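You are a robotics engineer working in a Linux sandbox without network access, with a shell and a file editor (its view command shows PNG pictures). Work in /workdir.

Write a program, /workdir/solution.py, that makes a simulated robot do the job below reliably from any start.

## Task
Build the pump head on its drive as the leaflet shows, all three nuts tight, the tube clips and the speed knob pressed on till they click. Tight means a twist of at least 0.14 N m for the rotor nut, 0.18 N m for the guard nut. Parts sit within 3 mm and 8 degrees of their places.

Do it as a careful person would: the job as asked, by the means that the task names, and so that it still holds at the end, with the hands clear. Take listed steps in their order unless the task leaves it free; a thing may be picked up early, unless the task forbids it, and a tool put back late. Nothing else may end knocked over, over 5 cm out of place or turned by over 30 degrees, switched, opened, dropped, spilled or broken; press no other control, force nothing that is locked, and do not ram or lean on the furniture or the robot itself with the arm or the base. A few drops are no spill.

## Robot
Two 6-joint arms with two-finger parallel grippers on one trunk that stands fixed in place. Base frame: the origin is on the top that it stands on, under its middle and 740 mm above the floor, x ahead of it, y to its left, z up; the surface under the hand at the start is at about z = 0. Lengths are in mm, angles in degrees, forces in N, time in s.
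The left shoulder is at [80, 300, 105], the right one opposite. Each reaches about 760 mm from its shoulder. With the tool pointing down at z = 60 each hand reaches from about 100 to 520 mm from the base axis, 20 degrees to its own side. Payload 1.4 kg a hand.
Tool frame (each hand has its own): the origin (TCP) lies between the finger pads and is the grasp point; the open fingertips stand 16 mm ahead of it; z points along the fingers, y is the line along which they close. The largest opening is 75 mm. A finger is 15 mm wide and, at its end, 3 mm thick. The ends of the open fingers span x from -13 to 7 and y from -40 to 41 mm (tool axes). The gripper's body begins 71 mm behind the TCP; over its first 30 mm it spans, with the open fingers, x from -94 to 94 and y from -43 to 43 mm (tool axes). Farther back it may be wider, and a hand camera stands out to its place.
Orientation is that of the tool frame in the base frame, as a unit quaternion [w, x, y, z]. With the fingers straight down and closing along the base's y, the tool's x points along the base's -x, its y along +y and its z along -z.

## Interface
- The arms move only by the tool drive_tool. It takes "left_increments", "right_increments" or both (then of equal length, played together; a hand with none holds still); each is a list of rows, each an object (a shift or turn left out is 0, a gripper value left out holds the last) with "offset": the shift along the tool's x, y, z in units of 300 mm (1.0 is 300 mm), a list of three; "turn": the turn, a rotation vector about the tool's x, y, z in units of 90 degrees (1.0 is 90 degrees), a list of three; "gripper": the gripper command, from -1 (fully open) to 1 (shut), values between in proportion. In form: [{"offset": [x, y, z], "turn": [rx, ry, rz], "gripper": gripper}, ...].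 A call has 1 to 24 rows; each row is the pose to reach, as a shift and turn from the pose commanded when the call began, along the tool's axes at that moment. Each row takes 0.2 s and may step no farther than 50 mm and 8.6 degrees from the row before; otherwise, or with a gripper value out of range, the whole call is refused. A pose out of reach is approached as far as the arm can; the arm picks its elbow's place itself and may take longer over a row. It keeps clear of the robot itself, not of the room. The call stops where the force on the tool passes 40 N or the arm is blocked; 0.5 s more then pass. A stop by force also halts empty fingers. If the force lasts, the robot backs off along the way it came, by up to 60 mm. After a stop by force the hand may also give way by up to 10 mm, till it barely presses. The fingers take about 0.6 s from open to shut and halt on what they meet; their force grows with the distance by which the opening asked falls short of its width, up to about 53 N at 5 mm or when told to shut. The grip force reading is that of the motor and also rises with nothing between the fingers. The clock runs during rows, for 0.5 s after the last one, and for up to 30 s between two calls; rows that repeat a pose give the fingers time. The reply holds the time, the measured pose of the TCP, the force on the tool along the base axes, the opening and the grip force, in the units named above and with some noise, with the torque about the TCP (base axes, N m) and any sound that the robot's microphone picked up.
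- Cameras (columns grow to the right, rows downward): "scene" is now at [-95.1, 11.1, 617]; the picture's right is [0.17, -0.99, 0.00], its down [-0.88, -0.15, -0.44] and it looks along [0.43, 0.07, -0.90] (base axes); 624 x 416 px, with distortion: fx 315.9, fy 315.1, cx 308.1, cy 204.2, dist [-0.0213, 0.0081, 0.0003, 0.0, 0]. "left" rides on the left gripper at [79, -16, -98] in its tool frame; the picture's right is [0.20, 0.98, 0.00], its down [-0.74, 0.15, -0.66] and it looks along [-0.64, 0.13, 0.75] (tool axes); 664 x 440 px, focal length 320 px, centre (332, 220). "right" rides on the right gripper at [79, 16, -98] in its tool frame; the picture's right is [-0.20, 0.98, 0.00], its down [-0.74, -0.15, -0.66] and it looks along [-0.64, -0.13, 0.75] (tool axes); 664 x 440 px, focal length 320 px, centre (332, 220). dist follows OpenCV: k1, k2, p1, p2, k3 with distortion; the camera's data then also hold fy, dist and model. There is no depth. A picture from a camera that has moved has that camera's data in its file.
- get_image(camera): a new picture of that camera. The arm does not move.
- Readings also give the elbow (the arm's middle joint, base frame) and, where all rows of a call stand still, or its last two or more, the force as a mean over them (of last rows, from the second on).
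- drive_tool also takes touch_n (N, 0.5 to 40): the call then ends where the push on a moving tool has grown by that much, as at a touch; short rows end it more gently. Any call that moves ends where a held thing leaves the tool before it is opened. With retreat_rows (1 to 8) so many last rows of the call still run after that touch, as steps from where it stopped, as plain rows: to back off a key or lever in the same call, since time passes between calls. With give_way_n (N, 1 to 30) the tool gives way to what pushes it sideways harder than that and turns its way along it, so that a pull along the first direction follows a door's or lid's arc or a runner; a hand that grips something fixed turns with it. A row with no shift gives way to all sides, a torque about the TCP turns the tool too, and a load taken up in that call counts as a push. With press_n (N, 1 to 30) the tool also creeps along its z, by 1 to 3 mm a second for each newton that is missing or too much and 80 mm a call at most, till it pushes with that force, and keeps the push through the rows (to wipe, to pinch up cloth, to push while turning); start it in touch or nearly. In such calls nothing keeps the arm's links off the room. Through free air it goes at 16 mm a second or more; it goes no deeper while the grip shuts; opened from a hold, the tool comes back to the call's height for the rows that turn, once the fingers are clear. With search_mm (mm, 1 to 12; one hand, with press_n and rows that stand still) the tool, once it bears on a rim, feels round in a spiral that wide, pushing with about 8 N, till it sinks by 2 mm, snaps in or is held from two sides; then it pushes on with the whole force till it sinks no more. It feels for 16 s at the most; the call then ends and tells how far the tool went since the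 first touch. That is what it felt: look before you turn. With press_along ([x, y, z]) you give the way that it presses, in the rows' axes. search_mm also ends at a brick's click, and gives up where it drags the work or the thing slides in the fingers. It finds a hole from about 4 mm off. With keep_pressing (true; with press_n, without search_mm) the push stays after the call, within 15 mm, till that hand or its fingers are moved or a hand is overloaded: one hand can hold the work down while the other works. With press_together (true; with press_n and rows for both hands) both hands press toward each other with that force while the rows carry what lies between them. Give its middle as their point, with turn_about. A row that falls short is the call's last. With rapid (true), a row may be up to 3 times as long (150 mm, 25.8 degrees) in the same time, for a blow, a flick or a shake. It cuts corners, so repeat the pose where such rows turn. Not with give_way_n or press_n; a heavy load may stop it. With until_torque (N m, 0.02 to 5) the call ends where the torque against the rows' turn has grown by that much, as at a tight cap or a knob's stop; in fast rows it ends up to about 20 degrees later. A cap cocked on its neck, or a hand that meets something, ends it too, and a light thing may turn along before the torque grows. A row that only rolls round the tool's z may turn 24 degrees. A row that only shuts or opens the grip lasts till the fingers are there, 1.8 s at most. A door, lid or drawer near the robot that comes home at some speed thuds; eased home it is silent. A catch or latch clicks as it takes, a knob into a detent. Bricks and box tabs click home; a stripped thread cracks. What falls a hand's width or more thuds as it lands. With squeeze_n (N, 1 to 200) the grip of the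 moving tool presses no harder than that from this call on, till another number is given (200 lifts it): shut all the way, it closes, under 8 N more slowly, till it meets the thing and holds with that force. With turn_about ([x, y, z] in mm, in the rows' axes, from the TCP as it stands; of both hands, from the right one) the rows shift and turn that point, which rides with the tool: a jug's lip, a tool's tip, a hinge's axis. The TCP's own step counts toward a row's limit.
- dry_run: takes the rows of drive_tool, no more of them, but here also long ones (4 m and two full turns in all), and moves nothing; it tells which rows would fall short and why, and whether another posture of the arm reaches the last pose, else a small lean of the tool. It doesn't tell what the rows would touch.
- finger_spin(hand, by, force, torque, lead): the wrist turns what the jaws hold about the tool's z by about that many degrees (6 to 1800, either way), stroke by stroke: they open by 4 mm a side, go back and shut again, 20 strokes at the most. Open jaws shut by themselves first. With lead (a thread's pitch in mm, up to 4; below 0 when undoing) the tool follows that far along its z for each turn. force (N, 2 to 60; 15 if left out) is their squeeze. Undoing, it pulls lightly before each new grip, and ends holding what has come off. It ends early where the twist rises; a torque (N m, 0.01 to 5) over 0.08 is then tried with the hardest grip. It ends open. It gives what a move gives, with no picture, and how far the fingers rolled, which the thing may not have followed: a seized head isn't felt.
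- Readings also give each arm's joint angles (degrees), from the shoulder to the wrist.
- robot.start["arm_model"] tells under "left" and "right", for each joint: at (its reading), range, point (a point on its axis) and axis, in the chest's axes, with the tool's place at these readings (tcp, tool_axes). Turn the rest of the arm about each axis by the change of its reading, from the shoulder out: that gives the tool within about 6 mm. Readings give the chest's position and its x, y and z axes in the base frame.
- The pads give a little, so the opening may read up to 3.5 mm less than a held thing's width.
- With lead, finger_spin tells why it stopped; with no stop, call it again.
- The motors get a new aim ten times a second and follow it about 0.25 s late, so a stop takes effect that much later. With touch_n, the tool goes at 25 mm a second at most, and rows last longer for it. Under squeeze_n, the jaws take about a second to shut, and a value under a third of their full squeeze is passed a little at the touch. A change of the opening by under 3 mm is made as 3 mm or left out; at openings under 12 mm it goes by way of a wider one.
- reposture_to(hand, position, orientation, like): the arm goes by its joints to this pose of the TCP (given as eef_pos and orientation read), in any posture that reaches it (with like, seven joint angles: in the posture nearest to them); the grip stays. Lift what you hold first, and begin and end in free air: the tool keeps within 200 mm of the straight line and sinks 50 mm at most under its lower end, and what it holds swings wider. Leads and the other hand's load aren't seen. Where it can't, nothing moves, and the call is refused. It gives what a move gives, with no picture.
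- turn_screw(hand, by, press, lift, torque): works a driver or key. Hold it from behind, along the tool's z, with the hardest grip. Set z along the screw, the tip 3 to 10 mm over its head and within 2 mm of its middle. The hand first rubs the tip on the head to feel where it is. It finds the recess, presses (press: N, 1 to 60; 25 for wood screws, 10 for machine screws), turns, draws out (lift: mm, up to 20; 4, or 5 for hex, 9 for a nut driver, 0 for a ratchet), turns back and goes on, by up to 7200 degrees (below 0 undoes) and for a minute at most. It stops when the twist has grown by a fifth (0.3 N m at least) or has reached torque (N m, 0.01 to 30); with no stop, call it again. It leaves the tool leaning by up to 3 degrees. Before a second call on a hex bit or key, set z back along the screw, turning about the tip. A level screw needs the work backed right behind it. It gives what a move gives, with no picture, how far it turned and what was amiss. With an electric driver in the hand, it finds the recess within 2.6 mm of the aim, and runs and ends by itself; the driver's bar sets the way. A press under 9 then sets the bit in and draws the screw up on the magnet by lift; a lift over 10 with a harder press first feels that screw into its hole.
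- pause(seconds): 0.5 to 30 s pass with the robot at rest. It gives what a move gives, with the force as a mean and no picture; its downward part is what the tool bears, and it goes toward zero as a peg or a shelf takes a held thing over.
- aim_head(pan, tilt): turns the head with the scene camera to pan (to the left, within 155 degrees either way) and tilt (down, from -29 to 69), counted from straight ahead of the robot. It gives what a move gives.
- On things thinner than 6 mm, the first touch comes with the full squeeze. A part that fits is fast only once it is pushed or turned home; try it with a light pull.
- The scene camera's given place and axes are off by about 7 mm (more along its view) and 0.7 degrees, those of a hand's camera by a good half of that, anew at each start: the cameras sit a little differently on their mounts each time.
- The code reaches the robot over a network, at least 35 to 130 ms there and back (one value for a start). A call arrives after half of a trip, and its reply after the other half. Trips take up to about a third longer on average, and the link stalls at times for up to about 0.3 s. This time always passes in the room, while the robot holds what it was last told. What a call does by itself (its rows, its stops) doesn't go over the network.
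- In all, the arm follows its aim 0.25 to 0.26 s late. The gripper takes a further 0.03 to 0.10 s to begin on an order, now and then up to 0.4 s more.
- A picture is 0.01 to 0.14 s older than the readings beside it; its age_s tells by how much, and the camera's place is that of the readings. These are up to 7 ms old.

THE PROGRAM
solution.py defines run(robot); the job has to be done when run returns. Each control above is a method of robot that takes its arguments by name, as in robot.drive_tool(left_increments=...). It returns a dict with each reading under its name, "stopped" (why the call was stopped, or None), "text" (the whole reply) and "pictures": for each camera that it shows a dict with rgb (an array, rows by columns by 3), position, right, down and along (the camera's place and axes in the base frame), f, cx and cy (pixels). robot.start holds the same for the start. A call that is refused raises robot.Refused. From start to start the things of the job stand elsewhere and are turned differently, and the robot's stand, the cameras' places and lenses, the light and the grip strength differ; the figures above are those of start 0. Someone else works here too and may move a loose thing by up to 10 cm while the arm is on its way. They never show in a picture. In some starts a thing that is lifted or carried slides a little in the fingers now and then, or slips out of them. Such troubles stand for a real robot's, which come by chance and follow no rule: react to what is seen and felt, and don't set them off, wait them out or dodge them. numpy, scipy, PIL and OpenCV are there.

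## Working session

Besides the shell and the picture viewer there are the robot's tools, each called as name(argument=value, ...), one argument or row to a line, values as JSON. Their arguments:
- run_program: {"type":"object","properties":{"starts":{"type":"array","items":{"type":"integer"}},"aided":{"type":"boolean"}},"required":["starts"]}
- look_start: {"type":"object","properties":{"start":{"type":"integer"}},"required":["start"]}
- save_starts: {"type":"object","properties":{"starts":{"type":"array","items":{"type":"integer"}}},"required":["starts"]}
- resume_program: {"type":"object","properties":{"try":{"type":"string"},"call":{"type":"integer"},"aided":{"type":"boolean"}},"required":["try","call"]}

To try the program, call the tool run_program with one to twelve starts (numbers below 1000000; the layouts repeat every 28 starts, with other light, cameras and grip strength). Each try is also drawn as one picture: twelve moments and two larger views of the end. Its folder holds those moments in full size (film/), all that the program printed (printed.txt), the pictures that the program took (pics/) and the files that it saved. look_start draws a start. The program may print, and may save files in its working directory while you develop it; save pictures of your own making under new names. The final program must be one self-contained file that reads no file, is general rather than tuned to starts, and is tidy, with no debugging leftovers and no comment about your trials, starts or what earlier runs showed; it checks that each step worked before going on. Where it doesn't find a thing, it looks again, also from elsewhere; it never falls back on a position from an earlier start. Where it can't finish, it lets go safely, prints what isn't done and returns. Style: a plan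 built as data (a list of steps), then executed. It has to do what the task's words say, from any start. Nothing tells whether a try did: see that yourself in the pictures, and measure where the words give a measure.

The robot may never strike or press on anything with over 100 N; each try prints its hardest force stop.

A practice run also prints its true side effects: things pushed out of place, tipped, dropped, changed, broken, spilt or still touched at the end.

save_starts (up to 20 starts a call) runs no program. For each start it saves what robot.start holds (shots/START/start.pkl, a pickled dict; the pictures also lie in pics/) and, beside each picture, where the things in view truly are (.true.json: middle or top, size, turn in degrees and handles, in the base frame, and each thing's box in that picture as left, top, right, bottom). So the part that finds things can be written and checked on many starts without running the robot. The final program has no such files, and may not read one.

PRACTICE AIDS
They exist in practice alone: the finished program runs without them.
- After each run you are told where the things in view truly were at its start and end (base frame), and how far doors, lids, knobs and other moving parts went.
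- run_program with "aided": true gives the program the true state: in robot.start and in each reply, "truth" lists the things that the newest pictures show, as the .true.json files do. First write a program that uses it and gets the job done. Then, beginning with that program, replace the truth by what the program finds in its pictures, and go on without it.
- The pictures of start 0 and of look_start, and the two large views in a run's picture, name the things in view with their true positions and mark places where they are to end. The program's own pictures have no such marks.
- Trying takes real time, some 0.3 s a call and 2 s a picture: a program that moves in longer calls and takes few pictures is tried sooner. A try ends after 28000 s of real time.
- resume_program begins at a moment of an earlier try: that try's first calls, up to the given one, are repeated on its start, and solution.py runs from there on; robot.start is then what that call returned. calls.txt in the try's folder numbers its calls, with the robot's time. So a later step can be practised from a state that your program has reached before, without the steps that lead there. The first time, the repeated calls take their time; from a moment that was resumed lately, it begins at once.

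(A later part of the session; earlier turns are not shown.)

resume_program(
  try="008_start14",
  call=261,
)

```text
start 14: the program ran to its end; ended at 411 s after 144 calls; force stops 0; side effects: none; picture: runs/009_start14/film.png
truly, at the start (base frame, mm): pump drive middle [365.0, -27.0, 57.0], turned -90.0 degrees; pump rotor middle [243.0, 136.0, 17.0], turned 9.0 degrees; rotor plate middle [369.0, 161.0, 4.0], turned -70.0 degrees; tube track middle [475.0, 342.0, 19.0], turned 126.0 degrees; rotor guard middle [225.0, 1.0, 14.0], turned -94.0 degrees; roller middle [199.0, -253.0, 9.0], turned -157.0 degrees; roller middle [277.0, -48.0, 9.0], turned -153.0 degrees; roller middle [233.0, -202.0, 9.0], turned 174.0 degrees; roller middle [475.0, -152.0, 9.0], turned -112.0 degrees; rotor nut middle [214.0, -332.0, 8.0], turned 98.0 degrees; guard nut middle [204.0, -150.0, 8.0], turned 106.0 degrees; guard nut middle [533.0, -323.0, 8.0], turned 145.0 degrees; blue tube clip middle [416.0, -165.0, 8.0], turned -38.0 degrees; red tube clip middle [478.0, -397.0, 8.0], turned 126.0 degrees; speed knob middle [325.0, -369.0, 10.0], turned -121.0 degrees; peg board middle [385.0, -275.0, 11.0], turned -90.0 degrees
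truly, at the end (base frame, mm): pump drive middle [365.0, -27.0, 57.0], turned -90.0 degrees; pump rotor middle [243.0, 136.0, 17.0], turned 9.0 degrees; rotor plate middle [369.0, 161.0, 4.0], turned -70.0 degrees; tube track middle [475.0, 342.0, 19.0], turned 126.0 degrees; rotor guard middle [225.0, 1.0, 14.0], turned -94.0 degrees; roller middle [199.0, -253.0, 9.0], turned -157.0 degrees; roller middle [277.0, -48.0, 9.0], turned -153.0 degrees; roller middle [233.0, -202.0, 9.0], turned 174.0 degrees; roller middle [475.0, -152.0, 9.0], turned -112.0 degrees; rotor nut middle [214.0, -332.0, 8.0], turned 98.0 degrees; guard nut middle [204.0, -150.0, 8.0], turned 106.0 degrees; guard nut middle [533.0, -323.0, 8.0], turned 145.0 degrees; blue tube clip middle [416.0, -165.0, 8.0], turned -38.0 degrees; red tube clip middle [478.0, -397.0, 8.0], turned 126.0 degrees; speed knob middle [325.0, -369.0, 10.0], turned -121.0 degrees; peg board middle [385.0, -275.0, 11.0], turned -90.0 degrees
[296.79  15.41 283.12]
[272.56 -36.11 337.35]
[312.54   2.62 295.93]
unreachable left [-42.52   6.41  -8.26  -0.86  19.82  82.04]
[287.02   0.87 287.59]
[284.54  -9.19 268.87]
unreachable left [-42.54   8.09 -10.19   3.03  19.98  92.7 ]
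t1 207.7300899028778 410.5
```

```bash
cd /workdir; ls runs | tail -2
```

```text
008_start6
009_start14
```

```bash
cd /workdir && ls . dev src runs && wc -l src/*.py dev/*.py
```

```text
.:
dev
pics
runs
shots
solution.py
src
start0

dev:
__pycache__
calib.pkl
crop.py
drive_dims.pkl
dryX.pkl
dryfit.py
edgefit.py
kin0.py
m_arm.py
m_arm2.py
m_arm3.py
m_drive.py
m_drive2.py
mont.py
sheet.py
sheet0.png
sheet12.png
sheet18.png
sheet24.png
sheet6.png
show.py
v.png
xlib.py

runs:
002_start1
004_start0
005_start1
005_start6
006_start22
007_start3
007_start4
008_start0
008_start14
008_start6
009_start14

src:
a_geometry.py
b_shape.py
  155 src/a_geometry.py
  115 src/b_shape.py
   18 dev/crop.py
   19 dev/dryfit.py
   86 dev/edgefit.py
   16 dev/kin0.py
   38 dev/m_arm.py
   25 dev/m_arm2.py
   28 dev/m_arm3.py
   31 dev/m_drive.py
   33 dev/m_drive2.py
   11 dev/mont.py
   14 dev/sheet.py
   13 dev/show.py
   92 dev/xlib.py
  694 total
```

```bash
cd /workdir && cat src/a_geometry.py src/b_shape.py
```

```text
"""Builds the dosing pump's head on its drive.

The head camera surveys the bench, the hand cameras fit models of the parts to their edges, and a Kalman filter
learns from these fits how far the arms' readings lie from the truth. Lengths are in mm, angles in degrees.
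"""
import itertools
from collections import namedtuple

import cv2
import numpy as np
from scipy.spatial import ConvexHull
from scipy.spatial.transform import Rotation

# ---------------------------------------------------------------- geometry

norm = np.linalg.norm
inv = np.linalg.inv
UP = np.array([0.0, 0.0, 1.0])


def unit(v):
    return v / np.maximum(norm(v, axis=-1, keepdims=True), 1e-9)


def spin(axis, angle):
    """Poses turned about a coordinate axis, one for each angle."""
    angle = np.radians(angle)
    i, j = (axis + 1) % 3, (axis + 2) % 3
    pose = np.zeros(np.shape(angle) + (4, 4))
    pose[..., axis, axis] = pose[..., 3, 3] = 1
    pose[..., i, i] = pose[..., j, j] = np.cos(angle)
    pose[..., j, i] = np.sin(angle)
    pose[..., i, j] = -np.sin(angle)
    return pose


def rot_x(angle):
    return spin(0, angle)


def rot_y(angle):
    return spin(1, angle)


def rot_z(angle):
    return spin(2, angle)


def shift(x, y, z):
    pose = np.zeros(np.broadcast(x, y, z).shape + (4, 4)) + np.eye(4)
    pose[..., 0, 3], pose[..., 1, 3], pose[..., 2, 3] = x, y, z
    return pose


def frame(axes, origin):
    pose = np.eye(4)
    pose[:3, :3], pose[:3, 3] = axes, origin
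    return pose


def from_twist(twist):
    """The pose for a shift and a rotation vector."""
    return frame(Rotation.from_rotvec(twist[3:], degrees=True).as_matrix(), twist[:3])


def to_twist(pose):
    turn = Rotation.from_matrix(pose[..., :3, :3]).as_rotvec(degrees=True)
    return np.concatenate([pose[..., :3, 3], turn], axis=-1)


def apply(pose, points):
    return np.asarray(points, float) @ np.swapaxes(pose[..., :3, :3], -1, -2) + (
        pose[..., None, :3, 3] if pose.ndim > 2 else pose[:3, 3])


def blend(start, end, share):
    """The pose a share of the straight way from start to end."""
    return start @ from_twist(to_twist(inv(start) @ end) * share)


def gap(a, b):
    """Distance and angle between two poses."""
    twist = to_twist(inv(a) @ b)
    return norm(twist[..., :3], axis=-1), norm(twist[..., 3:], axis=-1)


def angle_between(a, b):
    return np.degrees(np.arccos(np.clip(np.sum(unit(a) * unit(b), axis=-1), -1, 1)))


def heading(v):
    return np.degrees(np.arctan2(v[..., 1], v[..., 0]))


def wrap(angle, period=360):
    return (angle + period / 2) % period - period / 2


# ---------------------------------------------------------------- arm kinematics

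SIDE = {"left": 1, "right": -1}
DOWN = rot_y(180)
UPPER_ARM, FOREARM, WRIST_DROP, TOOL_OFFSET = 264.0, (245.0, 60.0), 74.0, (44.0, 0.0, 166.3)
JOINT_AXES = (2, 1, 1, 1, 0, 2)
JOINT_LOW = np.array([-148.0, -88.0, -88.0, -178.0, -88.0, -118.0])
JOINT_HIGH = np.array([148.0, 118.0, 85.0, -2.0, 88.0, 118.0])


def arm_base(hand):
    return np.array([60.0, 300.0 * SIDE[hand], 105.0])


def link_frames(hand, joints):
    """The frames behind the six joints and, last, the tool's."""
    links = (arm_base(hand), (20, 0, 0), (0, 0, UPPER_ARM), (FOREARM[0], 0, FOREARM[1]), (0, 0, -WRIST_DROP),
             (0, 0, 0))
    frames, pose = [], np.eye(4)
    for i, (link, axis) in enumerate(zip(links, JOINT_AXES)):
        pose = pose @ shift(*link) @ spin(axis, joints[..., i])
        frames.append(pose)
    return frames + [pose @ DOWN @ shift(*TOOL_OFFSET)]


def tool_pose(hand, joints):
    return link_frames(hand, joints)[-1]


def joint_angles(hand, pose):
    """Joint angles for tool poses, with the elbow up; NaN where the arm is too short."""
    roll = pose @ inv(DOWN @ shift(*TOOL_OFFSET))
    wrist = roll[..., :3, 3] - arm_base(hand)
    swing = heading(wrist)
    local = rot_z(-swing) @ roll
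    pitch = np.arctan2(local[..., 0, 2], local[..., 2, 2])
    lean = np.arcsin(np.clip(-local[..., 1, 2], -1, 1))
    twist = np.arctan2(local[..., 1, 0], local[..., 1, 1])
    out = np.hypot(wrist[..., 0], wrist[..., 1]) - 20 + WRIST_DROP * np.sin(pitch)
    up = wrist[..., 2] + WRIST_DROP * np.cos(pitch)
    forearm = np.hypot(*FOREARM)
    cosine = (out ** 2 + up ** 2 - UPPER_ARM ** 2 - forearm ** 2) / (2 * UPPER_ARM * forearm)
    bend = np.arccos(np.where(np.abs(cosine) < 0.95, cosine, np.nan))
    shoulder = np.arctan2(out, up) - np.arctan2(forearm * np.sin(bend), UPPER_ARM + forearm * np.cos(bend))
    elbow = bend - np.arctan2(*FOREARM)
    angles = [np.radians(swing), shoulder, elbow, pitch - shoulder - elbow, lean, twist]
    return np.degrees(np.stack(angles, axis=-1))


def joint_room(joints):
    """Degrees left to the nearest joint limit."""
    return np.nan_to_num(np.minimum(joints - JOINT_LOW, JOINT_HIGH - joints).min(axis=-1), nan=-99.0)


def pointing(bearing, tilt):
    """The tool's orientation with its camera looking along a bearing and its fingers tilted forward from straight down."""
    return rot_z(bearing) @ rot_y(-np.asarray(tilt, float)) @ DOWN


# ---------------------------------------------------------------- shapes

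FACES = 14


def circle_points(x, y, z, radius, angles):
    angles = np.radians(angles)
    return np.stack([x + radius * np.cos(angles), y + radius * np.sin(angles), z + 0 * angles], axis=-1)


def hull_planes(corners):
    """The outward planes of a convex body, padded to a fixed count."""
    planes = ConvexHull(corners).equations
    planes = planes[np.unique(planes.round(3), axis=0, return_index=True)[1]]
    return np.resize(planes, (FACES, 4))


def moved_solids(solids, pose):
    return solids @ inv(pose)


def hidden(eye, points, solids, swell=0.0):
    """Which points lie behind or inside one of the solids, seen from the eye."""
    if not len(solids) or not len(points):
        return np.zeros(len(points), bool)
    planes = solids.reshape(-1, 4).astype(np.float32)
    outside = (planes[:, :3] @ eye + planes[:, 3] - swell).astype(np.float32).reshape(-1, FACES, 1)
    closing = (planes[:, :3] @ (eye - points).T.astype(np.float32)).reshape(-1, FACES, len(points))
    closing[closing == 0] = 1e-9
    crossing = outside / closing
    enter = np.where(closing > 0, crossing, 0).max(axis=1)
    leave = np.where(closing < 0, crossing, 1).min(axis=1)
    return (enter < leave).any(axis=0)


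class Shape:
    """A thing as convex solids, and as the edge samples that a camera may see of it."""

    def __init__(self, spacing=1.5):
        self.spacing = spacing
        self.solids = np.zeros((0, FACES, 4))
        self.corners = np.zeros((0, 3))
        self.creases = np.zeros((0, 7))
        self.rounds = np.zeros((0, 12))

    def solid(self, corners):
        self.solids = np.concatenate([self.solids, hull_planes(corners)[None]])
        self.corners = np.concatenate([self.corners, corners])
        return self

    def _along(self, start, end):
        start, end = np.asarray(start, float), np.asarray(end, float)
        count = int(np.clip(norm(end - start) / self.spacing, 2, 40))
        shares = (np.arange(count)[:, None] + 1) / (count + 1)
        return start + (end - start) * shares, np.tile(unit(end - start), (count, 1))

    def _crease(self, points, tangents, weight):
        self.creases = np.concatenate([self.creases, np.c_[points, tangents, np.full(len(points), weight)]])
        return self

    def line(self, start, end, weight=1.0):
        return self._crease(*self._along(start, end), weight)

    def circle(self, x, y, z, radius, weight=1.0, arc=(0, 360)):
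        count = int(np.clip(np.radians(arc[1] - arc[0]) * radius / self.spacing, 12, 90))
        angles = arc[0] + (arc[1] - arc[0]) * (np.arange(count) + 0.5) / count
        return self._crease(circle_points(x, y, z, radius, angles), circle_points(0, 0, 0, 1, angles + 90), weight)

    def rectangle(self, x, y, z, width, depth, weight=1.0):
        corners = [(x + i * width / 2, y + j * depth / 2, z) for i, j in ((-1, -1), (1, -1), (1, 1), (-1, 1))]
        for i in range(4):
            self.line(corners[i - 1], corners[i], weight)
        return self

    def rounding(self, start, end, radius, facing=(0, 0, 0), spread=180, weight=1.0):
        """A round surface about an axis, whose outline shows where its normal is within spread of facing."""
        points, tangents = self._along(start, end)
        rest = np.r_[weight, radius, unit(np.array(facing, float)), np.cos(np.radians(spread))]
        self.rounds = np.concatenate([self.rounds, np.c_[points, tangents, np.tile(rest, (len(points), 1))]])
        return self

    def block(self, x, y, width, depth, foot, top):
        return self.solid(np.array(list(itertools.product(
            (x - width / 2, x + width / 2), (y - depth / 2, y + depth / 2), (foot, top)))))

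    def box(self, x, y, width, depth, foot, top, weight=1.0, foot_weight=0.4):
        self.block(x, y, width, depth, foot, top)
        self.rectangle(x, y, top, width, depth, weight).rectangle(x, y, foot, width, depth, foot_weight)
        for i, j in itertools.product((-0.5, 0.5), repeat=2):
            self.line((x + i * width, y + j * depth, foot), (x + i * width, y + j * depth, top), weight)
        return self

    def column(self, x, y, radius, foot, top):
        angles = np.arange(12) * 30.0
        return self.solid(np.concatenate([circle_points(x, y, z, radius, angles) for z in (foot, top)]))

    def rod(self, x, y, radius, foot, top, weight=1.0):
        return self.column(x, y, radius, foot, top).rounding((x, y, foot), (x, y, top), radius, weight=weight)

    def edges(self, eye):
        """Points, tangents and weights of the edges and outlines for an eye given in the shape's frame."""
        centres, tangents, weights, radii, facing, limit = np.split(self.rounds, (3, 6, 7, 8, 11), axis=1)
        toward = eye - centres
        toward -= tangents * np.sum(toward * tangents, axis=1, keepdims=True)
        sine = np.minimum(radii / norm(toward, axis=1, keepdims=True), 1)
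        across = np.cross(tangents, unit(toward)) * np.sqrt(1 - sine ** 2)
        samples = [self.creases]
        for side in (1, -1):
            normals = unit(toward) * sine + side * across
            shows = np.sum(normals * facing, axis=1, keepdims=True) >= limit
            samples.append(np.c_[centres + radii * normals, tangents, weights * shows])
        samples = np.concatenate(samples)
        return samples[:, :3], samples[:, 3:6], samples[:, 6]
```

```bash
cd /workdir && cat dev/xlib.py solution.py
```

```text
"""exploration helpers"""
import numpy as np, time, pickle, os
from scipy.spatial.transform import Rotation as Ro
np.set_printoptions(precision=2,suppress=True,linewidth=170)
R0=np.diag([-1.,1,-1])
def rx(a): a=np.radians(a);c,s=np.cos(a),np.sin(a);return np.array([[1,0,0],[0,c,-s],[0,s,c]])
def ry(a): a=np.radians(a);c,s=np.cos(a),np.sin(a);return np.array([[c,0,s],[0,1,0],[-s,0,c]])
def rz(a): a=np.radians(a);c,s=np.cos(a),np.sin(a);return np.array([[c,-s,0],[s,c,0],[0,0,1]])
def T(R,p): M=np.eye(4);M[:3,:3]=R;M[:3,3]=p;return M
inv=np.linalg.inv
def rv(R): return np.degrees(Ro.from_matrix(R).as_rotvec())
def rm(v): return Ro.from_rotvec(np.radians(v)).as_matrix()
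SIDE={'left':1,'right':-1}
def canon(h,q):
    s=SIDE[h]; return np.array([-s*q[0],q[1],q[3]-90,q[4]-90,s*(q[5]-90),s*q[6]])
def fk(h,a):
    R=rz(a[0]);p=np.array([60,300.*SIDE[h],105])+R@[20,0,0]
    R=R@ry(a[1]);p=p+R@[0,0,264]
    R=R@ry(a[2]);p=p+R@[245,0,60]
    R=R@ry(a[3]);p=p+R@[0,0,-74]
    R=R@rx(a[4])@rz(a[5]);p=p+R@[-44,0,-166.3]
    return T(R@R0,p)
LO=np.array([-148,-88,-88,-178,-88,-118.]);HI=np.array([148,118,85,-2,88,118.])
def ik(h,M):
    R=M[:3,:3];w=M[:3,3]-R@[44,0,166.3]-[60,300.*SIDE[h],105]
    a1=np.degrees(np.arctan2(w[1],w[0]))
    p,a5,a6=Ro.from_matrix(rz(-a1)@R@R0).as_euler('YXZ',degrees=True)
    w=rz(-a1)@w-[20,0,0]+ry(p)@[0,0,74]
    d=np.hypot(w[0],w[2]);L=np.hypot(245,60)
    c=(d*d-264**2-L*L)/(2*264*L)
    if abs(c)>1: return None
    e=np.arccos(c);a2=np.degrees(np.arctan2(w[0],w[2])-np.arctan2(L*np.sin(e),264+L*np.cos(e)))
    a3=np.degrees(e-np.arctan2(245,60))
    return np.array([a1,a2,a3,p-a2-a3,a5,a6])
def margin(h,M):
    a=ik(h,M)
    if a is None: return -99
    c=(M@[79,0,-98,1])[:3]-[60,300*SIDE[h],105]
    return min((a-LO).min(),(HI-a).min(),(np.linalg.norm(c)-165)/3)
def down(yaw,tilt=0,lean=0):
    """tool pointing down, heading yaw, fingers tilted forward by tilt"""
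    return rz(yaw)@ry(-tilt)@rx(lean)@R0
def camT(p): return T(np.array([p['right'],p['down'],p['along']]).T,p['position'])
class Bot:
    def __init__(s,robot):
        s.r=robot;s.last=robot.start;s.cmd={h:s.pose(h) for h in SIDE};s.log=[];s.n=0
        s.cam={}
        for h in SIDE:
            k=SIDE[h]
            al=np.array([-.656*np.cos(np.radians(11.7)),k*.656*np.sin(np.radians(11.7)),.7547]);r=np.array([k*np.sin(np.radians(11.7)),np.cos(np.radians(11.7)),0])
            s.cam[h]=T(np.array([r,np.cross(al,r),al]).T,[79,-16*k,-98])
    def q(s,h): return canon(h,s.last[h+'_joint angles'])
    def pose(s,h):
        w,x,y,z=s.last[h+'_orientation'];return T(Ro.from_quat([x,y,z,w]).as_matrix(),s.last[h+'_eef_pos'])
    def call(s,name,**k):
        t=time.time();r=getattr(s.r,name)(**k)
        if 'time' in r: s.last=r
        s.log.append((name,k,r,{h:s.cmd[h].copy() for h in SIDE},time.time()-t))
        if r['stopped']: print('STOP',name,r['stopped'])
        return r
    def rows(s,h,poses,grip=None,**k):
        for i in range(0,len(poses),24):
            C=inv(s.cmd[h]);rows=[]
            for P in poses[i:i+24]:
                D=C@P;row={'offset':[float(x) for x in D[:3,3]/300],'turn':[float(x) for x in rv(D[:3,:3])/90]}
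                if grip is not None: row['gripper']=grip
                rows.append(row)
            s.cmd[h]=poses[i:i+24][-1].copy()
            r=s.call('drive_tool',**{h+'_increments':rows},**k)
            if r['stopped'] or 'out of reach' in r['text']: print('SHORT',[v for k_,v in r.items() if 'out of reach' in k_]);s.cmd[h]=s.pose(h);break
        return r
    def line(s,h,M,step=45,ang=8,hold=0,**k):
        A=s.cmd[h];v=rv(A[:3,:3].T@M[:3,:3]);d=M[:3,3]-A[:3,3]
        n=int(max(np.linalg.norm(d)/step,np.linalg.norm(v)/ang))+1
        return s.rows(h,[T(A[:3,:3]@rm(v*i/n),A[:3,3]+d*i/n) for i in range(1,n+1)]+[M]*hold,**k)
    def joint(s,h,M,**k):
        a=ik(h,s.cmd[h]);b=ik(h,M)
        if margin(h,M)<0: print('unreachable',h,b);return None
        n=1
        while True:
            P=[fk(h,a+(b-a)*i/n) for i in range(n+1)]
            if all(np.linalg.norm(x[:3,3]-y[:3,3])<47 and np.linalg.norm(rv(x[:3,:3].T@y[:3,:3]))<8.2 for x,y in zip(P,P[1:])): break
            n+=1
        return s.rows(h,P[1:],**k)
    def err(s,h):
        P=s.pose(h);C=s.cmd[h];return np.r_[P[:3,3]-C[:3,3],rv(P[:3,:3]@C[:3,:3].T)]
    def view(s,h,pt,dist,R):
        C=R@s.cam[h][:3,:3];return T(R,np.array(pt)-C[:,2]*dist-R@s.cam[h][:3,3])
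    def pic(s,c):
        r=s.call('get_image',camera=c);return r['pictures'][c]
    def save(s): pickle.dump((s.r.start,s.log),open('log.pkl','wb'))
def thing(truth,name,i=0): return [t for t in truth if t['name']==name][i]
import sys; sys.path.insert(0,'/workdir/dev')
from xlib import *
def run(robot):
    b=Bot(robot); t0=time.time(); rng=np.random.default_rng(2)
    def both(paths,**k):
        kw={}
        for h in SIDE:
            C=inv(b.cmd[h]); kw[h+'_increments']=[{'offset':[float(x) for x in (C@P)[:3,3]/300],'turn':[float(x) for x in rv((C@P)[:3,:3])/90]} for P in paths[h]]; b.cmd[h]=paths[h][-1]
        return b.call('drive_tool',**kw,**k)
    try:
        b.joint('right',T(down(60,45),[300,-200,250]))
        for yl,tl,tgt,dist,yr,trr in ((0,20,(-20,0,-30),215,90,55),(0,20,(-20,0,-90),260,90,60),(-30,20,(-20,0,-30),230,100,50),(40,20,(-20,0,-30),230,70,45),(-90,35,(-20,0,-30),230,90,55),(-90,35,(0,0,-60),260,90,70),(50,20,(0,0,-60),260,100,60)):
            L=T(down(yl,tl),[290,110,190]); 
            if b.joint('left',L) is None: continue
            R=down(yr,trr); C=R@b.cam['right'][:3,:3]; ray=C@[0,-.33,1]
            M=T(R,(L@[*tgt,1])[:3]-ray*dist-R@b.cam['right'][:3,3]); print(M[:3,3])
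            if M[2,3]>185 and b.joint('right',M): b.pic('right')
        b.joint('right',T(down(30,20),[330,-130,170])); b.joint('left',T(down(-30,20),[330,160,170]))
        home={h:ik(h,b.cmd[h]) for h in SIDE}; cur={h:home[h].copy() for h in SIDE}
        for i in range(90):
            for h in SIDE: cur[h]=cur[h]+rng.choice([-1,1],6)*rng.choice([0,.1,.2,.3,.5,.8,1.2,2],6)-.15*(cur[h]-home[h])
            both({h:[fk(h,cur[h])] for h in SIDE})
        for amp in (1.5,1.0):
          for i in range(12):
            for h in SIDE: cur[h]=home[h]+rng.normal(0,.7,6)
            both({h:[fk(h,cur[h]+amp*s*np.array([.7,1,-1,1,1,1])) for s in (1,1,-.8,-.8,.6,.6,-.45,-.45,.3,.3,-.15,-.15,0)] for h in SIDE})
        for i in range(12):
            for h in SIDE: cur[h]=home[h]+rng.normal(0,.7,6)
            both({h:[fk(h,cur[h]+s*np.array([.7,1,-1,1,1,1])) for s in (2,2,1.6,1.2,.8,.4,0)] for h in SIDE})
    finally:
        b.save(); print('t1',time.time()-t0,b.last['time'])
```

```bash
cd /workdir && cat dev/edgefit.py dev/m_arm.py dev/m_arm3.py dev/m_drive.py dev/show.py
```

```text
"""dimension measuring: edge fits over many pictures"""
import sys,pickle,json,glob
sys.path.insert(0,'/workdir/dev')
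exec(open('/workdir/src/a_geometry.py').read()); exec(open('/workdir/src/b_shape.py').read())
from mont import mont
from scipy.optimize import least_squares
np.set_printoptions(precision=2,suppress=True,linewidth=170)
def camT(p): return frame(np.array([p['right'],p['down'],p['along']]).T,p['position'])
def proj(p,P): return P[...,:2]/P[...,2:]*p['f']+[p['cx'],p['cy']]
def samples(p,shape,M,block=None):
    eye=inv(M)[:3,3]; X,t,w=shape.edges(eye); P=apply(M,X); uv=proj(p,P); d=proj(p,apply(M,X+t*.1))-uv
    ok=(w>0)&(P[:,2]>20)&(uv[:,0]>4)&(uv[:,0]<660)&(uv[:,1]>4)&(uv[:,1]<436)&(norm(d,axis=1)>.1*.25*p['f']/P[:,2])
    ok&=~hidden(eye,X,shape.solids,-.25)
    if block is not None: ok&=block[np.clip(uv[:,1].astype(int),0,439),np.clip(uv[:,0].astype(int),0,663)]==0
    n=unit(d)[:,::-1]*[1,-1]
    return ok,X,uv,n,w
def find(p,uv,n,R,sig):
    if 'im' not in p: p['im']=cv2.GaussianBlur(p['rgb'].astype('f4'),(0,0),.7)
    s=np.arange(-R-1,R+1.01,.5); t=n[:,::-1]*[1,-1]
    pr=0
    for k in (-1.2,0,1.2):
        g=uv[:,None]+n[:,None]*s[None,:,None]+t[:,None]*k
        pr=pr+cv2.remap(p['im'],g[...,0].astype('f4'),g[...,1].astype('f4'),cv2.INTER_CUBIC,borderMode=cv2.BORDER_REPLICATE)/3
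    G=norm(pr[:,2:]-pr[:,:-2],axis=2)/1.73; s=s[1:-1]
    a,b,c=G[:,:-2],G[:,1:-1],G[:,2:]; pk=(b>=a)&(b>c); off=s[1:-1]+.25*(a-c)/np.minimum(a-2*b+c,-1e-6)*pk
    sc=pk*np.sqrt(b)*np.exp(-off**2/2/sig**2); k=sc.argmax(1); i=np.arange(len(k))
    g=b[i,k]*pk[i,k]; return off[i,k],g*g/(g*g+9)
def fitpose(p,shape,M,block=None,reach=(10,6,4,2.5,2)):
    for R in reach:
        ok,X,uv,n,w=samples(p,shape,M,block); X,uv,n,w=X[ok],uv[ok],n[ok],w[ok]
        if len(X)<10: return M,0
        o,g=find(p,uv,n,R,R*.6); tgt=uv+n*o[:,None]
        f=lambda x: np.r_[np.sqrt(w*g)*np.sum((proj(p,apply(M@from_twist(x),X))-tgt)*n,1),x*.1]
        M=M@from_twist(least_squares(f,np.zeros(6),loss='cauchy',f_scale=R/4).x)
    return M,np.sum(w*g*(abs(o)<.8))/w.sum()
def draw(p,shape,M,block=None,size=420,pad=12):
    ok,X,uv,n,w=samples(p,shape,M,block); uv=uv[ok]
    lo=np.maximum(uv.min(0)-pad,0).astype(int);hi=np.minimum(uv.max(0)+pad,[664,440]).astype(int); s=size/(hi-lo).max()
    im=cv2.resize(p['rgb'][lo[1]:hi[1],lo[0]:hi[0],::-1],None,fx=s,fy=s,interpolation=cv2.INTER_CUBIC)
    for q in (uv-lo+.5)*s-.5: cv2.circle(im,tuple((q*16).astype(int)),14,(0,255,0),-1,cv2.LINE_AA,4)
    return im[::-1,::-1]
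def bundle(views,make,dims,free,iters=4,R=2.5,prior=.3):
    """views: [p,M,block]; fits dims[free] and the poses"""
    for it in range(iters):
        sh=make(dims); obs=[]
        for v in views:
            v[1],q=fitpose(v[0],sh,v[1],v[2],(R,2))
            ok,X,uv,n,w=samples(v[0],sh,v[1],v[2]); o,g=find(v[0],uv[ok],n[ok],R,R*.7); obs.append((ok,uv[ok]+n[ok]*o[:,None],n[ok],np.sqrt(w[ok]*g/(1+(o/(R*.4))**2))))
        def res(sh,v,ob,x):
            M=v[1]@from_twist(x); X=sh.edges(inv(M)[:3,3])[0]
            if len(X)!=len(ob[0]): return None
            return ob[3]*np.sum((proj(v[0],apply(M,X[ob[0]]))-ob[1])*ob[2],1)
        shs=[make({**dims,k:dims[k]+1e-3}) for k in free]
        H=np.eye(len(free))*prior; b=np.zeros(len(free)); rr=[]
        for v,ob in zip(views,obs):
            r=res(sh,v,ob,np.zeros(6)); Jp=np.array([(res(sh,v,ob,e*1e-3)-r)/1e-3 for e in np.eye(6)]).T
            Jd=np.array([0*r if (q:=res(s,v,ob,np.zeros(6))) is None else (q-r)/1e-3 for s in shs]).T
            Pm=np.linalg.solve(Jp.T@Jp+1e-3*np.eye(6),Jp.T); Jd=Jd-Jp@(Pm@Jd); r=r-Jp@(Pm@r); H+=Jd.T@Jd; b-=Jd.T@r; rr.append(r)
        d=np.linalg.solve(H,b)
        for k,x in zip(free,d): dims[k]+=x
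    print('rms',np.sqrt(np.mean(np.concatenate(rr)**2)).round(2),' '.join(f'{k}={dims[k]:.2f}({s:.2f})' for k,s in zip(free,np.sqrt(np.diag(inv(H)))*.5)))
def coarse(p,shape,Ms,block=None,R=40):
    if 'ch' not in p:
        im=cv2.GaussianBlur(p['rgb'].astype('f4'),(0,0),1.2); gx=cv2.Sobel(im,-1,1,0)/8; gy=cv2.Sobel(im,-1,0,1)/8
        tot=np.sum(gx*gx+gy*gy,2)
        p['ch']=[np.pad(cv2.GaussianBlur((np.sum((gx*np.cos(a)+gy*np.sin(a))**2,2)/(tot+9))**2-.375*(tot/(tot+9))**2,(0,0),1.5),R) for a in np.arange(8)*np.pi/8]
    best=(-9,)
    for M in Ms:
        ok,X,uv,n,w=samples(p,shape,M,block)
        if ok.sum()<20: continue
        k=np.round(np.arctan2(n[ok,1],n[ok,0])/np.pi*8).astype(int)%8; S=0
        for (u,v),kk,ww in zip(uv[ok].round().astype(int),k,w[ok]): S=S+ww*p['ch'][kk][v:v+2*R+1,u:u+2*R+1]
        S=S/w[ok].sum(); y,x=np.unravel_index(S.argmax(),S.shape)
        if S.max()>best[0]:
            c=uv[ok].mean(0); r0=np.r_[(c-[332,220])/p['f'],1]; r1=np.r_[(c+[x-R,y-R]-[332,220])/p['f'],1]
            ax=np.cross(unit(r0),unit(r1)); best=(S.max(),from_twist(np.r_[0,0,0,np.degrees(ax)])@M)
    return best
def fingermask(p,h):
    m=np.zeros((440,664),'u1')
    if h=='left': P=[[(248,150),(225,170),(50,320),(90,440),(215,440),(260,190)],[(420,180),(400,250),(390,370),(600,440),(575,360),(445,195)],[(90,385),(600,355),(600,440),(90,440)]]
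    else: P=[[(664-x,y) for x,y in q] for q in [[(248,150),(225,170),(50,320),(90,440),(215,440),(260,190)],[(420,180),(400,250),(390,370),(600,440),(575,360),(445,195)],[(90,385),(600,355),(600,440),(90,440)]]]
    for q in P: cv2.fillPoly(m,[np.array(q)],1)
    return cv2.dilate(m,np.ones((25,25),'u1'))
def logpics(run):
    st,log=pickle.load(open(f'/workdir/runs/{run}/log.pkl','rb'))
    return [(i+1,h,dict(p),l[2].get('truth')) for i,l in enumerate(log) if l[0]=='get_image' for h,p in l[2]['pictures'].items()]
from edgefit import *
C=pickle.load(open('calib.pkl','rb'))
def readpose(r,h):
    w,x,y,z=r[h+'_orientation'];return frame(Rotation.from_quat([x,y,z,w]).as_matrix(),r[h+'_eef_pos'])
def gravity(h,q):
    """lever-like gravity torques, per joint, in units of ~1"""
    F=link_frames(h,q); masses=[(1,(0,0,130),1.0),(2,(130,0,40),1.0),(3,(20,0,-40),.45),(4,(0,0,-30),.4),(5,(0,0,-80),.75)]
    tau=np.zeros(6)
    for k,c,m in masses:
        c=apply(F[k],c)
        for j in range(k+1): tau[j]+=np.cross(c-F[j][:3,3],[0,0,-9.81e-3*m])@F[j][:3,JOINT_AXES[j]]
    return tau
def load(run,h):
    W,o=C[run]; o=[v for v in o if v['h']==h]
    mounts=[inv(readpose(v['r'],h))@v['cam'] for v in o]; m0=mounts[0]@from_twist(np.mean([to_twist(inv(mounts[0])@m) for m in mounts],0))
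    for v in o: v['q']=joint_angles(h,v['cam']@inv(m0)); v['tau']=gravity(h,v['q']); v['e']=joint_angles(h,v['cmd'])-v['q']
    return W,o,m0
if __name__=='__main__':
 for run in C:
  for h in SIDE:
    W,o,m0=load(run,h)
    if run=='008_start6': print(m0, np.array([v['tau'] for v in o]).std(0), np.array([v['tau'] for v in o]).mean(0))
    E=np.array([to_twist(inv(v['cam']@inv(m0))@W@inv(v['M'])@inv(m0)) for v in o]); print(run,h,len(o),'raw err mean',E.mean(0),'std',E.std(0))
    L=[np.linalg.cholesky(v['H']).T for v in o]
    def model(x,v,use):
        q=v['q']+x[:6]
        if 'flex' in use: q=q+x[6:12]*v['tau']
        if 'lash' in use: q=q+x[12:18]*np.tanh(v['tau']/.05)
        if 'dir' in use: q=q+x[18:24]*np.tanh(v['e']/.1)
        if 'gain' in use: q=q+x[33:39]*(v['q']-[0,20,0,-30,0,0])/60
        return tool_pose(h,q)@m0@from_twist(x[24:30])
    def err(x,v,use): return to_twist(inv(v['M'])@inv(model(x,v,use))@W@shift(x[30],x[31],0)@rot_z(x[32]))
    sig=np.r_[[3]*6,[1]*6,[1]*6,[1]*6,[3]*3,[.4]*3,.4,.4,.4,[1]*6]
    for use in ((),('flex',),('flex','lash'),('flex','lash','dir'),('flex','lash','dir','gain')):
        f=lambda x: np.r_[np.concatenate([err(x,v,use)/[.3,.3,.3,.15,.15,.1] for v in o]),x/sig]
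        x=least_squares(f,np.zeros(39),loss='soft_l1',max_nfev=12).x; R=np.array([err(x,v,use) for v in o])
        print('  ',use,R.std(0))
    print('     off',x[:6],'flex',x[6:12],'\n     lash',x[12:18],'dir',x[18:24],'\n     mount',x[24:30],x[30:33],'gain',x[33:])
from m_arm import *
from m_arm2 import feats
links=lambda h:(arm_base(h),(20,0,0),(0,0,264),(245,0,60),(0,0,-74),(0,0,0))
def fk2(h,q,g):
    P=np.eye(4)
    for i,(l,a) in enumerate(zip(links(h),JOINT_AXES)): P=P@shift(*l)@from_twist(g[i])@spin(a,q[:,i])
    return P@DOWN@shift(*TOOL_OFFSET)
def fit(W,o,m0,h,use,gs):
    q,F=feats(o,use); Mi=inv(np.array([v['M'] for v in o])); n=6*len(F)
    L=np.array([np.linalg.cholesky(inv(inv(v['H'])*1.0+np.diag([.25,.25,.2,.05,.05,.08])**2)).T for v in o])
    sig=np.r_[np.concatenate([[s]*6 for f,s in F]),[3]*3,[.5]*3,.4,.4,.4,np.ravel(gs)+1e-4]
    def err(x):
        qq=q+sum(f*x[6*i:6*i+6] for i,(f,s) in enumerate(F))
        return to_twist(Mi@inv(fk2(h,qq,x[n+9:].reshape(6,6))@m0@from_twist(x[n:n+6]))@W@shift(x[n+6],x[n+7],0)@rot_z(x[n+8]))
    x=np.zeros(len(sig)); w=np.ones(len(o))
    for it in range(4):
        f=lambda x: np.r_[(np.einsum('nij,nj->ni',L,err(x))*w[:,None]).ravel(),x/sig]
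        r=f(x); J=np.array([(f(x+e*1e-5)-r)/1e-5 for e in np.eye(len(x))]).T; x=x-np.linalg.lstsq(J,r,rcond=None)[0]
        c=np.sum(np.einsum('nij,nj->ni',L,err(x))**2,1); w=1/np.sqrt(1+c/np.median(c)/8)
    ev=c.sum()+np.sum((x/sig)**2)+np.linalg.slogdet((J*sig).T@(J*sig))[1]
    return x,err(x),ev,n
data=[(run,h,*load(run,h)) for run in C for h in SIDE]
def G(bt=0,br=0,lt=0,lr=0): return [[bt]*3+[br]*3]+[[lt]*3+[lr]*3]*5
for use,g in ((('off',),{}),(('off',),dict(bt=3)),(('off',),dict(br=.4)),(('off',),dict(bt=3,br=.4)),(('off','flex'),dict(bt=3,br=.4)),(('off','flex','dir'),dict(bt=3,br=.4)),(('off','flex','dir'),dict(bt=3,br=.4,lt=1)),(('off','flex','dir'),dict(bt=3,br=.4,lr=.3)),(('off','flex','dir','gain'),dict(bt=3,br=.4)),(('off','flex','dir','lash'),dict(bt=3,br=.4)),(('off','flex','dir','sin','cos'),dict(bt=3,br=.4))):
    rs=[fit(W,o[:30],m0,h,use,G(**g)) for run,h,W,o,m0 in data]
    print(use,g,np.array([r[2] for r in rs]).round(),np.concatenate([r[1] for r in rs]).std(0))
    if use==('off','flex','dir') and len(g)==2:
        for x,R,ev,n in rs: print('    ',x[:n+6],x[n+9:n+15])
from edgefit import *
D=dict(W=225,Dp=140,top=55,rb=3.5,sx=-29,sy=13,pp=64,pr=3,ptop=113,sq=8,sqt=78,shr=3,sht=100,kx=84,ky=-37,kr=3,kt=65,cx=-29,cs=26,cy=-48,cw=22,cd=20,ct=64,hw=10.5,hd=8.5,dx=82.5,dy=32,dw=40,dd=22,db=1.2)
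def make(d):
    g=type('g',(),d); s=Shape(1.5); r=g.rb; a,b=g.W/2-r,g.Dp/2-r
    s.block(0,0,2*a+r,2*b+r,0,g.top-r/2).block(0,0,2*a,2*b,0,g.top)
    for k in (1,-1):
        s.rounding((-a,k*b,g.top-r),(a,k*b,g.top-r),r,(0,k,1),47); s.rounding((k*a,-b,g.top-r),(k*a,b,g.top-r),r,(k,0,1),47)
        for j in (1,-1): s.rounding((k*a,j*b,r),(k*a,j*b,g.top-r),r,(k,j,0),47)
        s.rod(g.sx+k*g.pp,g.sy,g.pr,g.top,g.ptop).circle(g.sx+k*g.pp,g.sy,g.ptop,g.pr-.6,.3).circle(g.sx+k*g.pp,g.sy,g.top,g.pr,.5)
        s.box(g.cx+k*g.cs,g.cy,g.cw,g.cd,g.top,g.ct,foot_weight=1).rectangle(g.cx+k*g.cs,g.cy,g.ct,g.hw,g.hd)
    s.box(g.sx,g.sy,g.sq,g.sq,g.top,g.sqt).rod(g.sx,g.sy,g.shr,g.sqt,g.sht).circle(g.sx,g.sy,g.sht,g.shr-.6,.3)
    s.rod(g.kx,g.ky,g.kr,g.top,g.kt).circle(g.kx,g.ky,g.kt,g.kr-.6,.3).circle(g.kx,g.ky,g.top,g.kr,.5)
    s.rectangle(g.dx,g.dy,g.top,g.dw,g.dd)
    return s
if __name__=='__main__':
  views=[];sh=make(D)
  for run in ('007_start4','007_start3'):
    for n,h,p,tr in logpics(run):
        t=[t for t in tr if t['name']=='pump drive']
        if not t: continue
        t=t[0];M=inv(camT(p))@shift(*t['centre'][:2],0)@rot_z(t['yaw']+0); bl=fingermask(p,h)
        if samples(p,sh,M,bl)[0].sum()<150: continue
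        c=samples(p,sh,M,bl); z=apply(M,c[1][c[0]]).mean(0)
        s,M1=coarse(p,sh,[shift(*(z*k))@shift(*z)@from_twist(np.r_[0,0,0,unit(z)*a])@shift(*-z)@M for k in (-.08,-.04,0,.04,.08) for a in (-6,-3,0,3,6)],bl)
        M2,q=fitpose(p,sh,M1,bl); print(run,n,round(s,2),round(q,2),to_twist(camT(p)@M@inv(M2)@inv(camT(p)))[3:]); 
        if q>.25: views.append([p,M2,bl])
  bundle(views,make,D,[k for k in D if k not in('W','Dp','top','db')],5,4)
  bundle(views,make,D,[k for k in D if k not in('W','Dp','top','db')],4,2)
  pickle.dump(D,open('drive_dims.pkl','wb'))
  sh=make(D); q=[fitpose(v[0],sh,v[1],v[2],(2,))[1] for v in views]; print(np.array(q))
  mont([draw(v[0],sh,v[1],v[2],620) for v in views[:12]],'v.png',3)
import sys,cv2,numpy as np,pickle,os
sys.path.insert(0,'/workdir/dev')
from mont import mont
# show.py run cols scale crop(x0,y0,x1,y1 or -) n...
run=sys.argv[1]; st,log=pickle.load(open(run+'/log.pkl','rb'))
out=[]
if os.path.exists('/workdir/dev/v.png'): os.remove('/workdir/dev/v.png')
for n in sys.argv[5:]:
    r=log[int(n)-1][2]; h=list(r['pictures'])[0]; im=r['pictures'][h]['rgb'][:,:,::-1]
    if h!='scene': im=im[::-1,::-1]
    if sys.argv[4]!='-': x0,y0,x1,y1=map(int,sys.argv[4].split(',')); im=im[y0:y1,x0:x1]
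    s=float(sys.argv[3]); im=cv2.resize(im,None,fx=s,fy=s,interpolation=cv2.INTER_CUBIC if s>1 else cv2.INTER_AREA); cv2.putText(im,n,(3,20),0,.7,(0,0,255),2); out.append(im)
mont(out,'/workdir/dev/v.png',int(sys.argv[2]))
```

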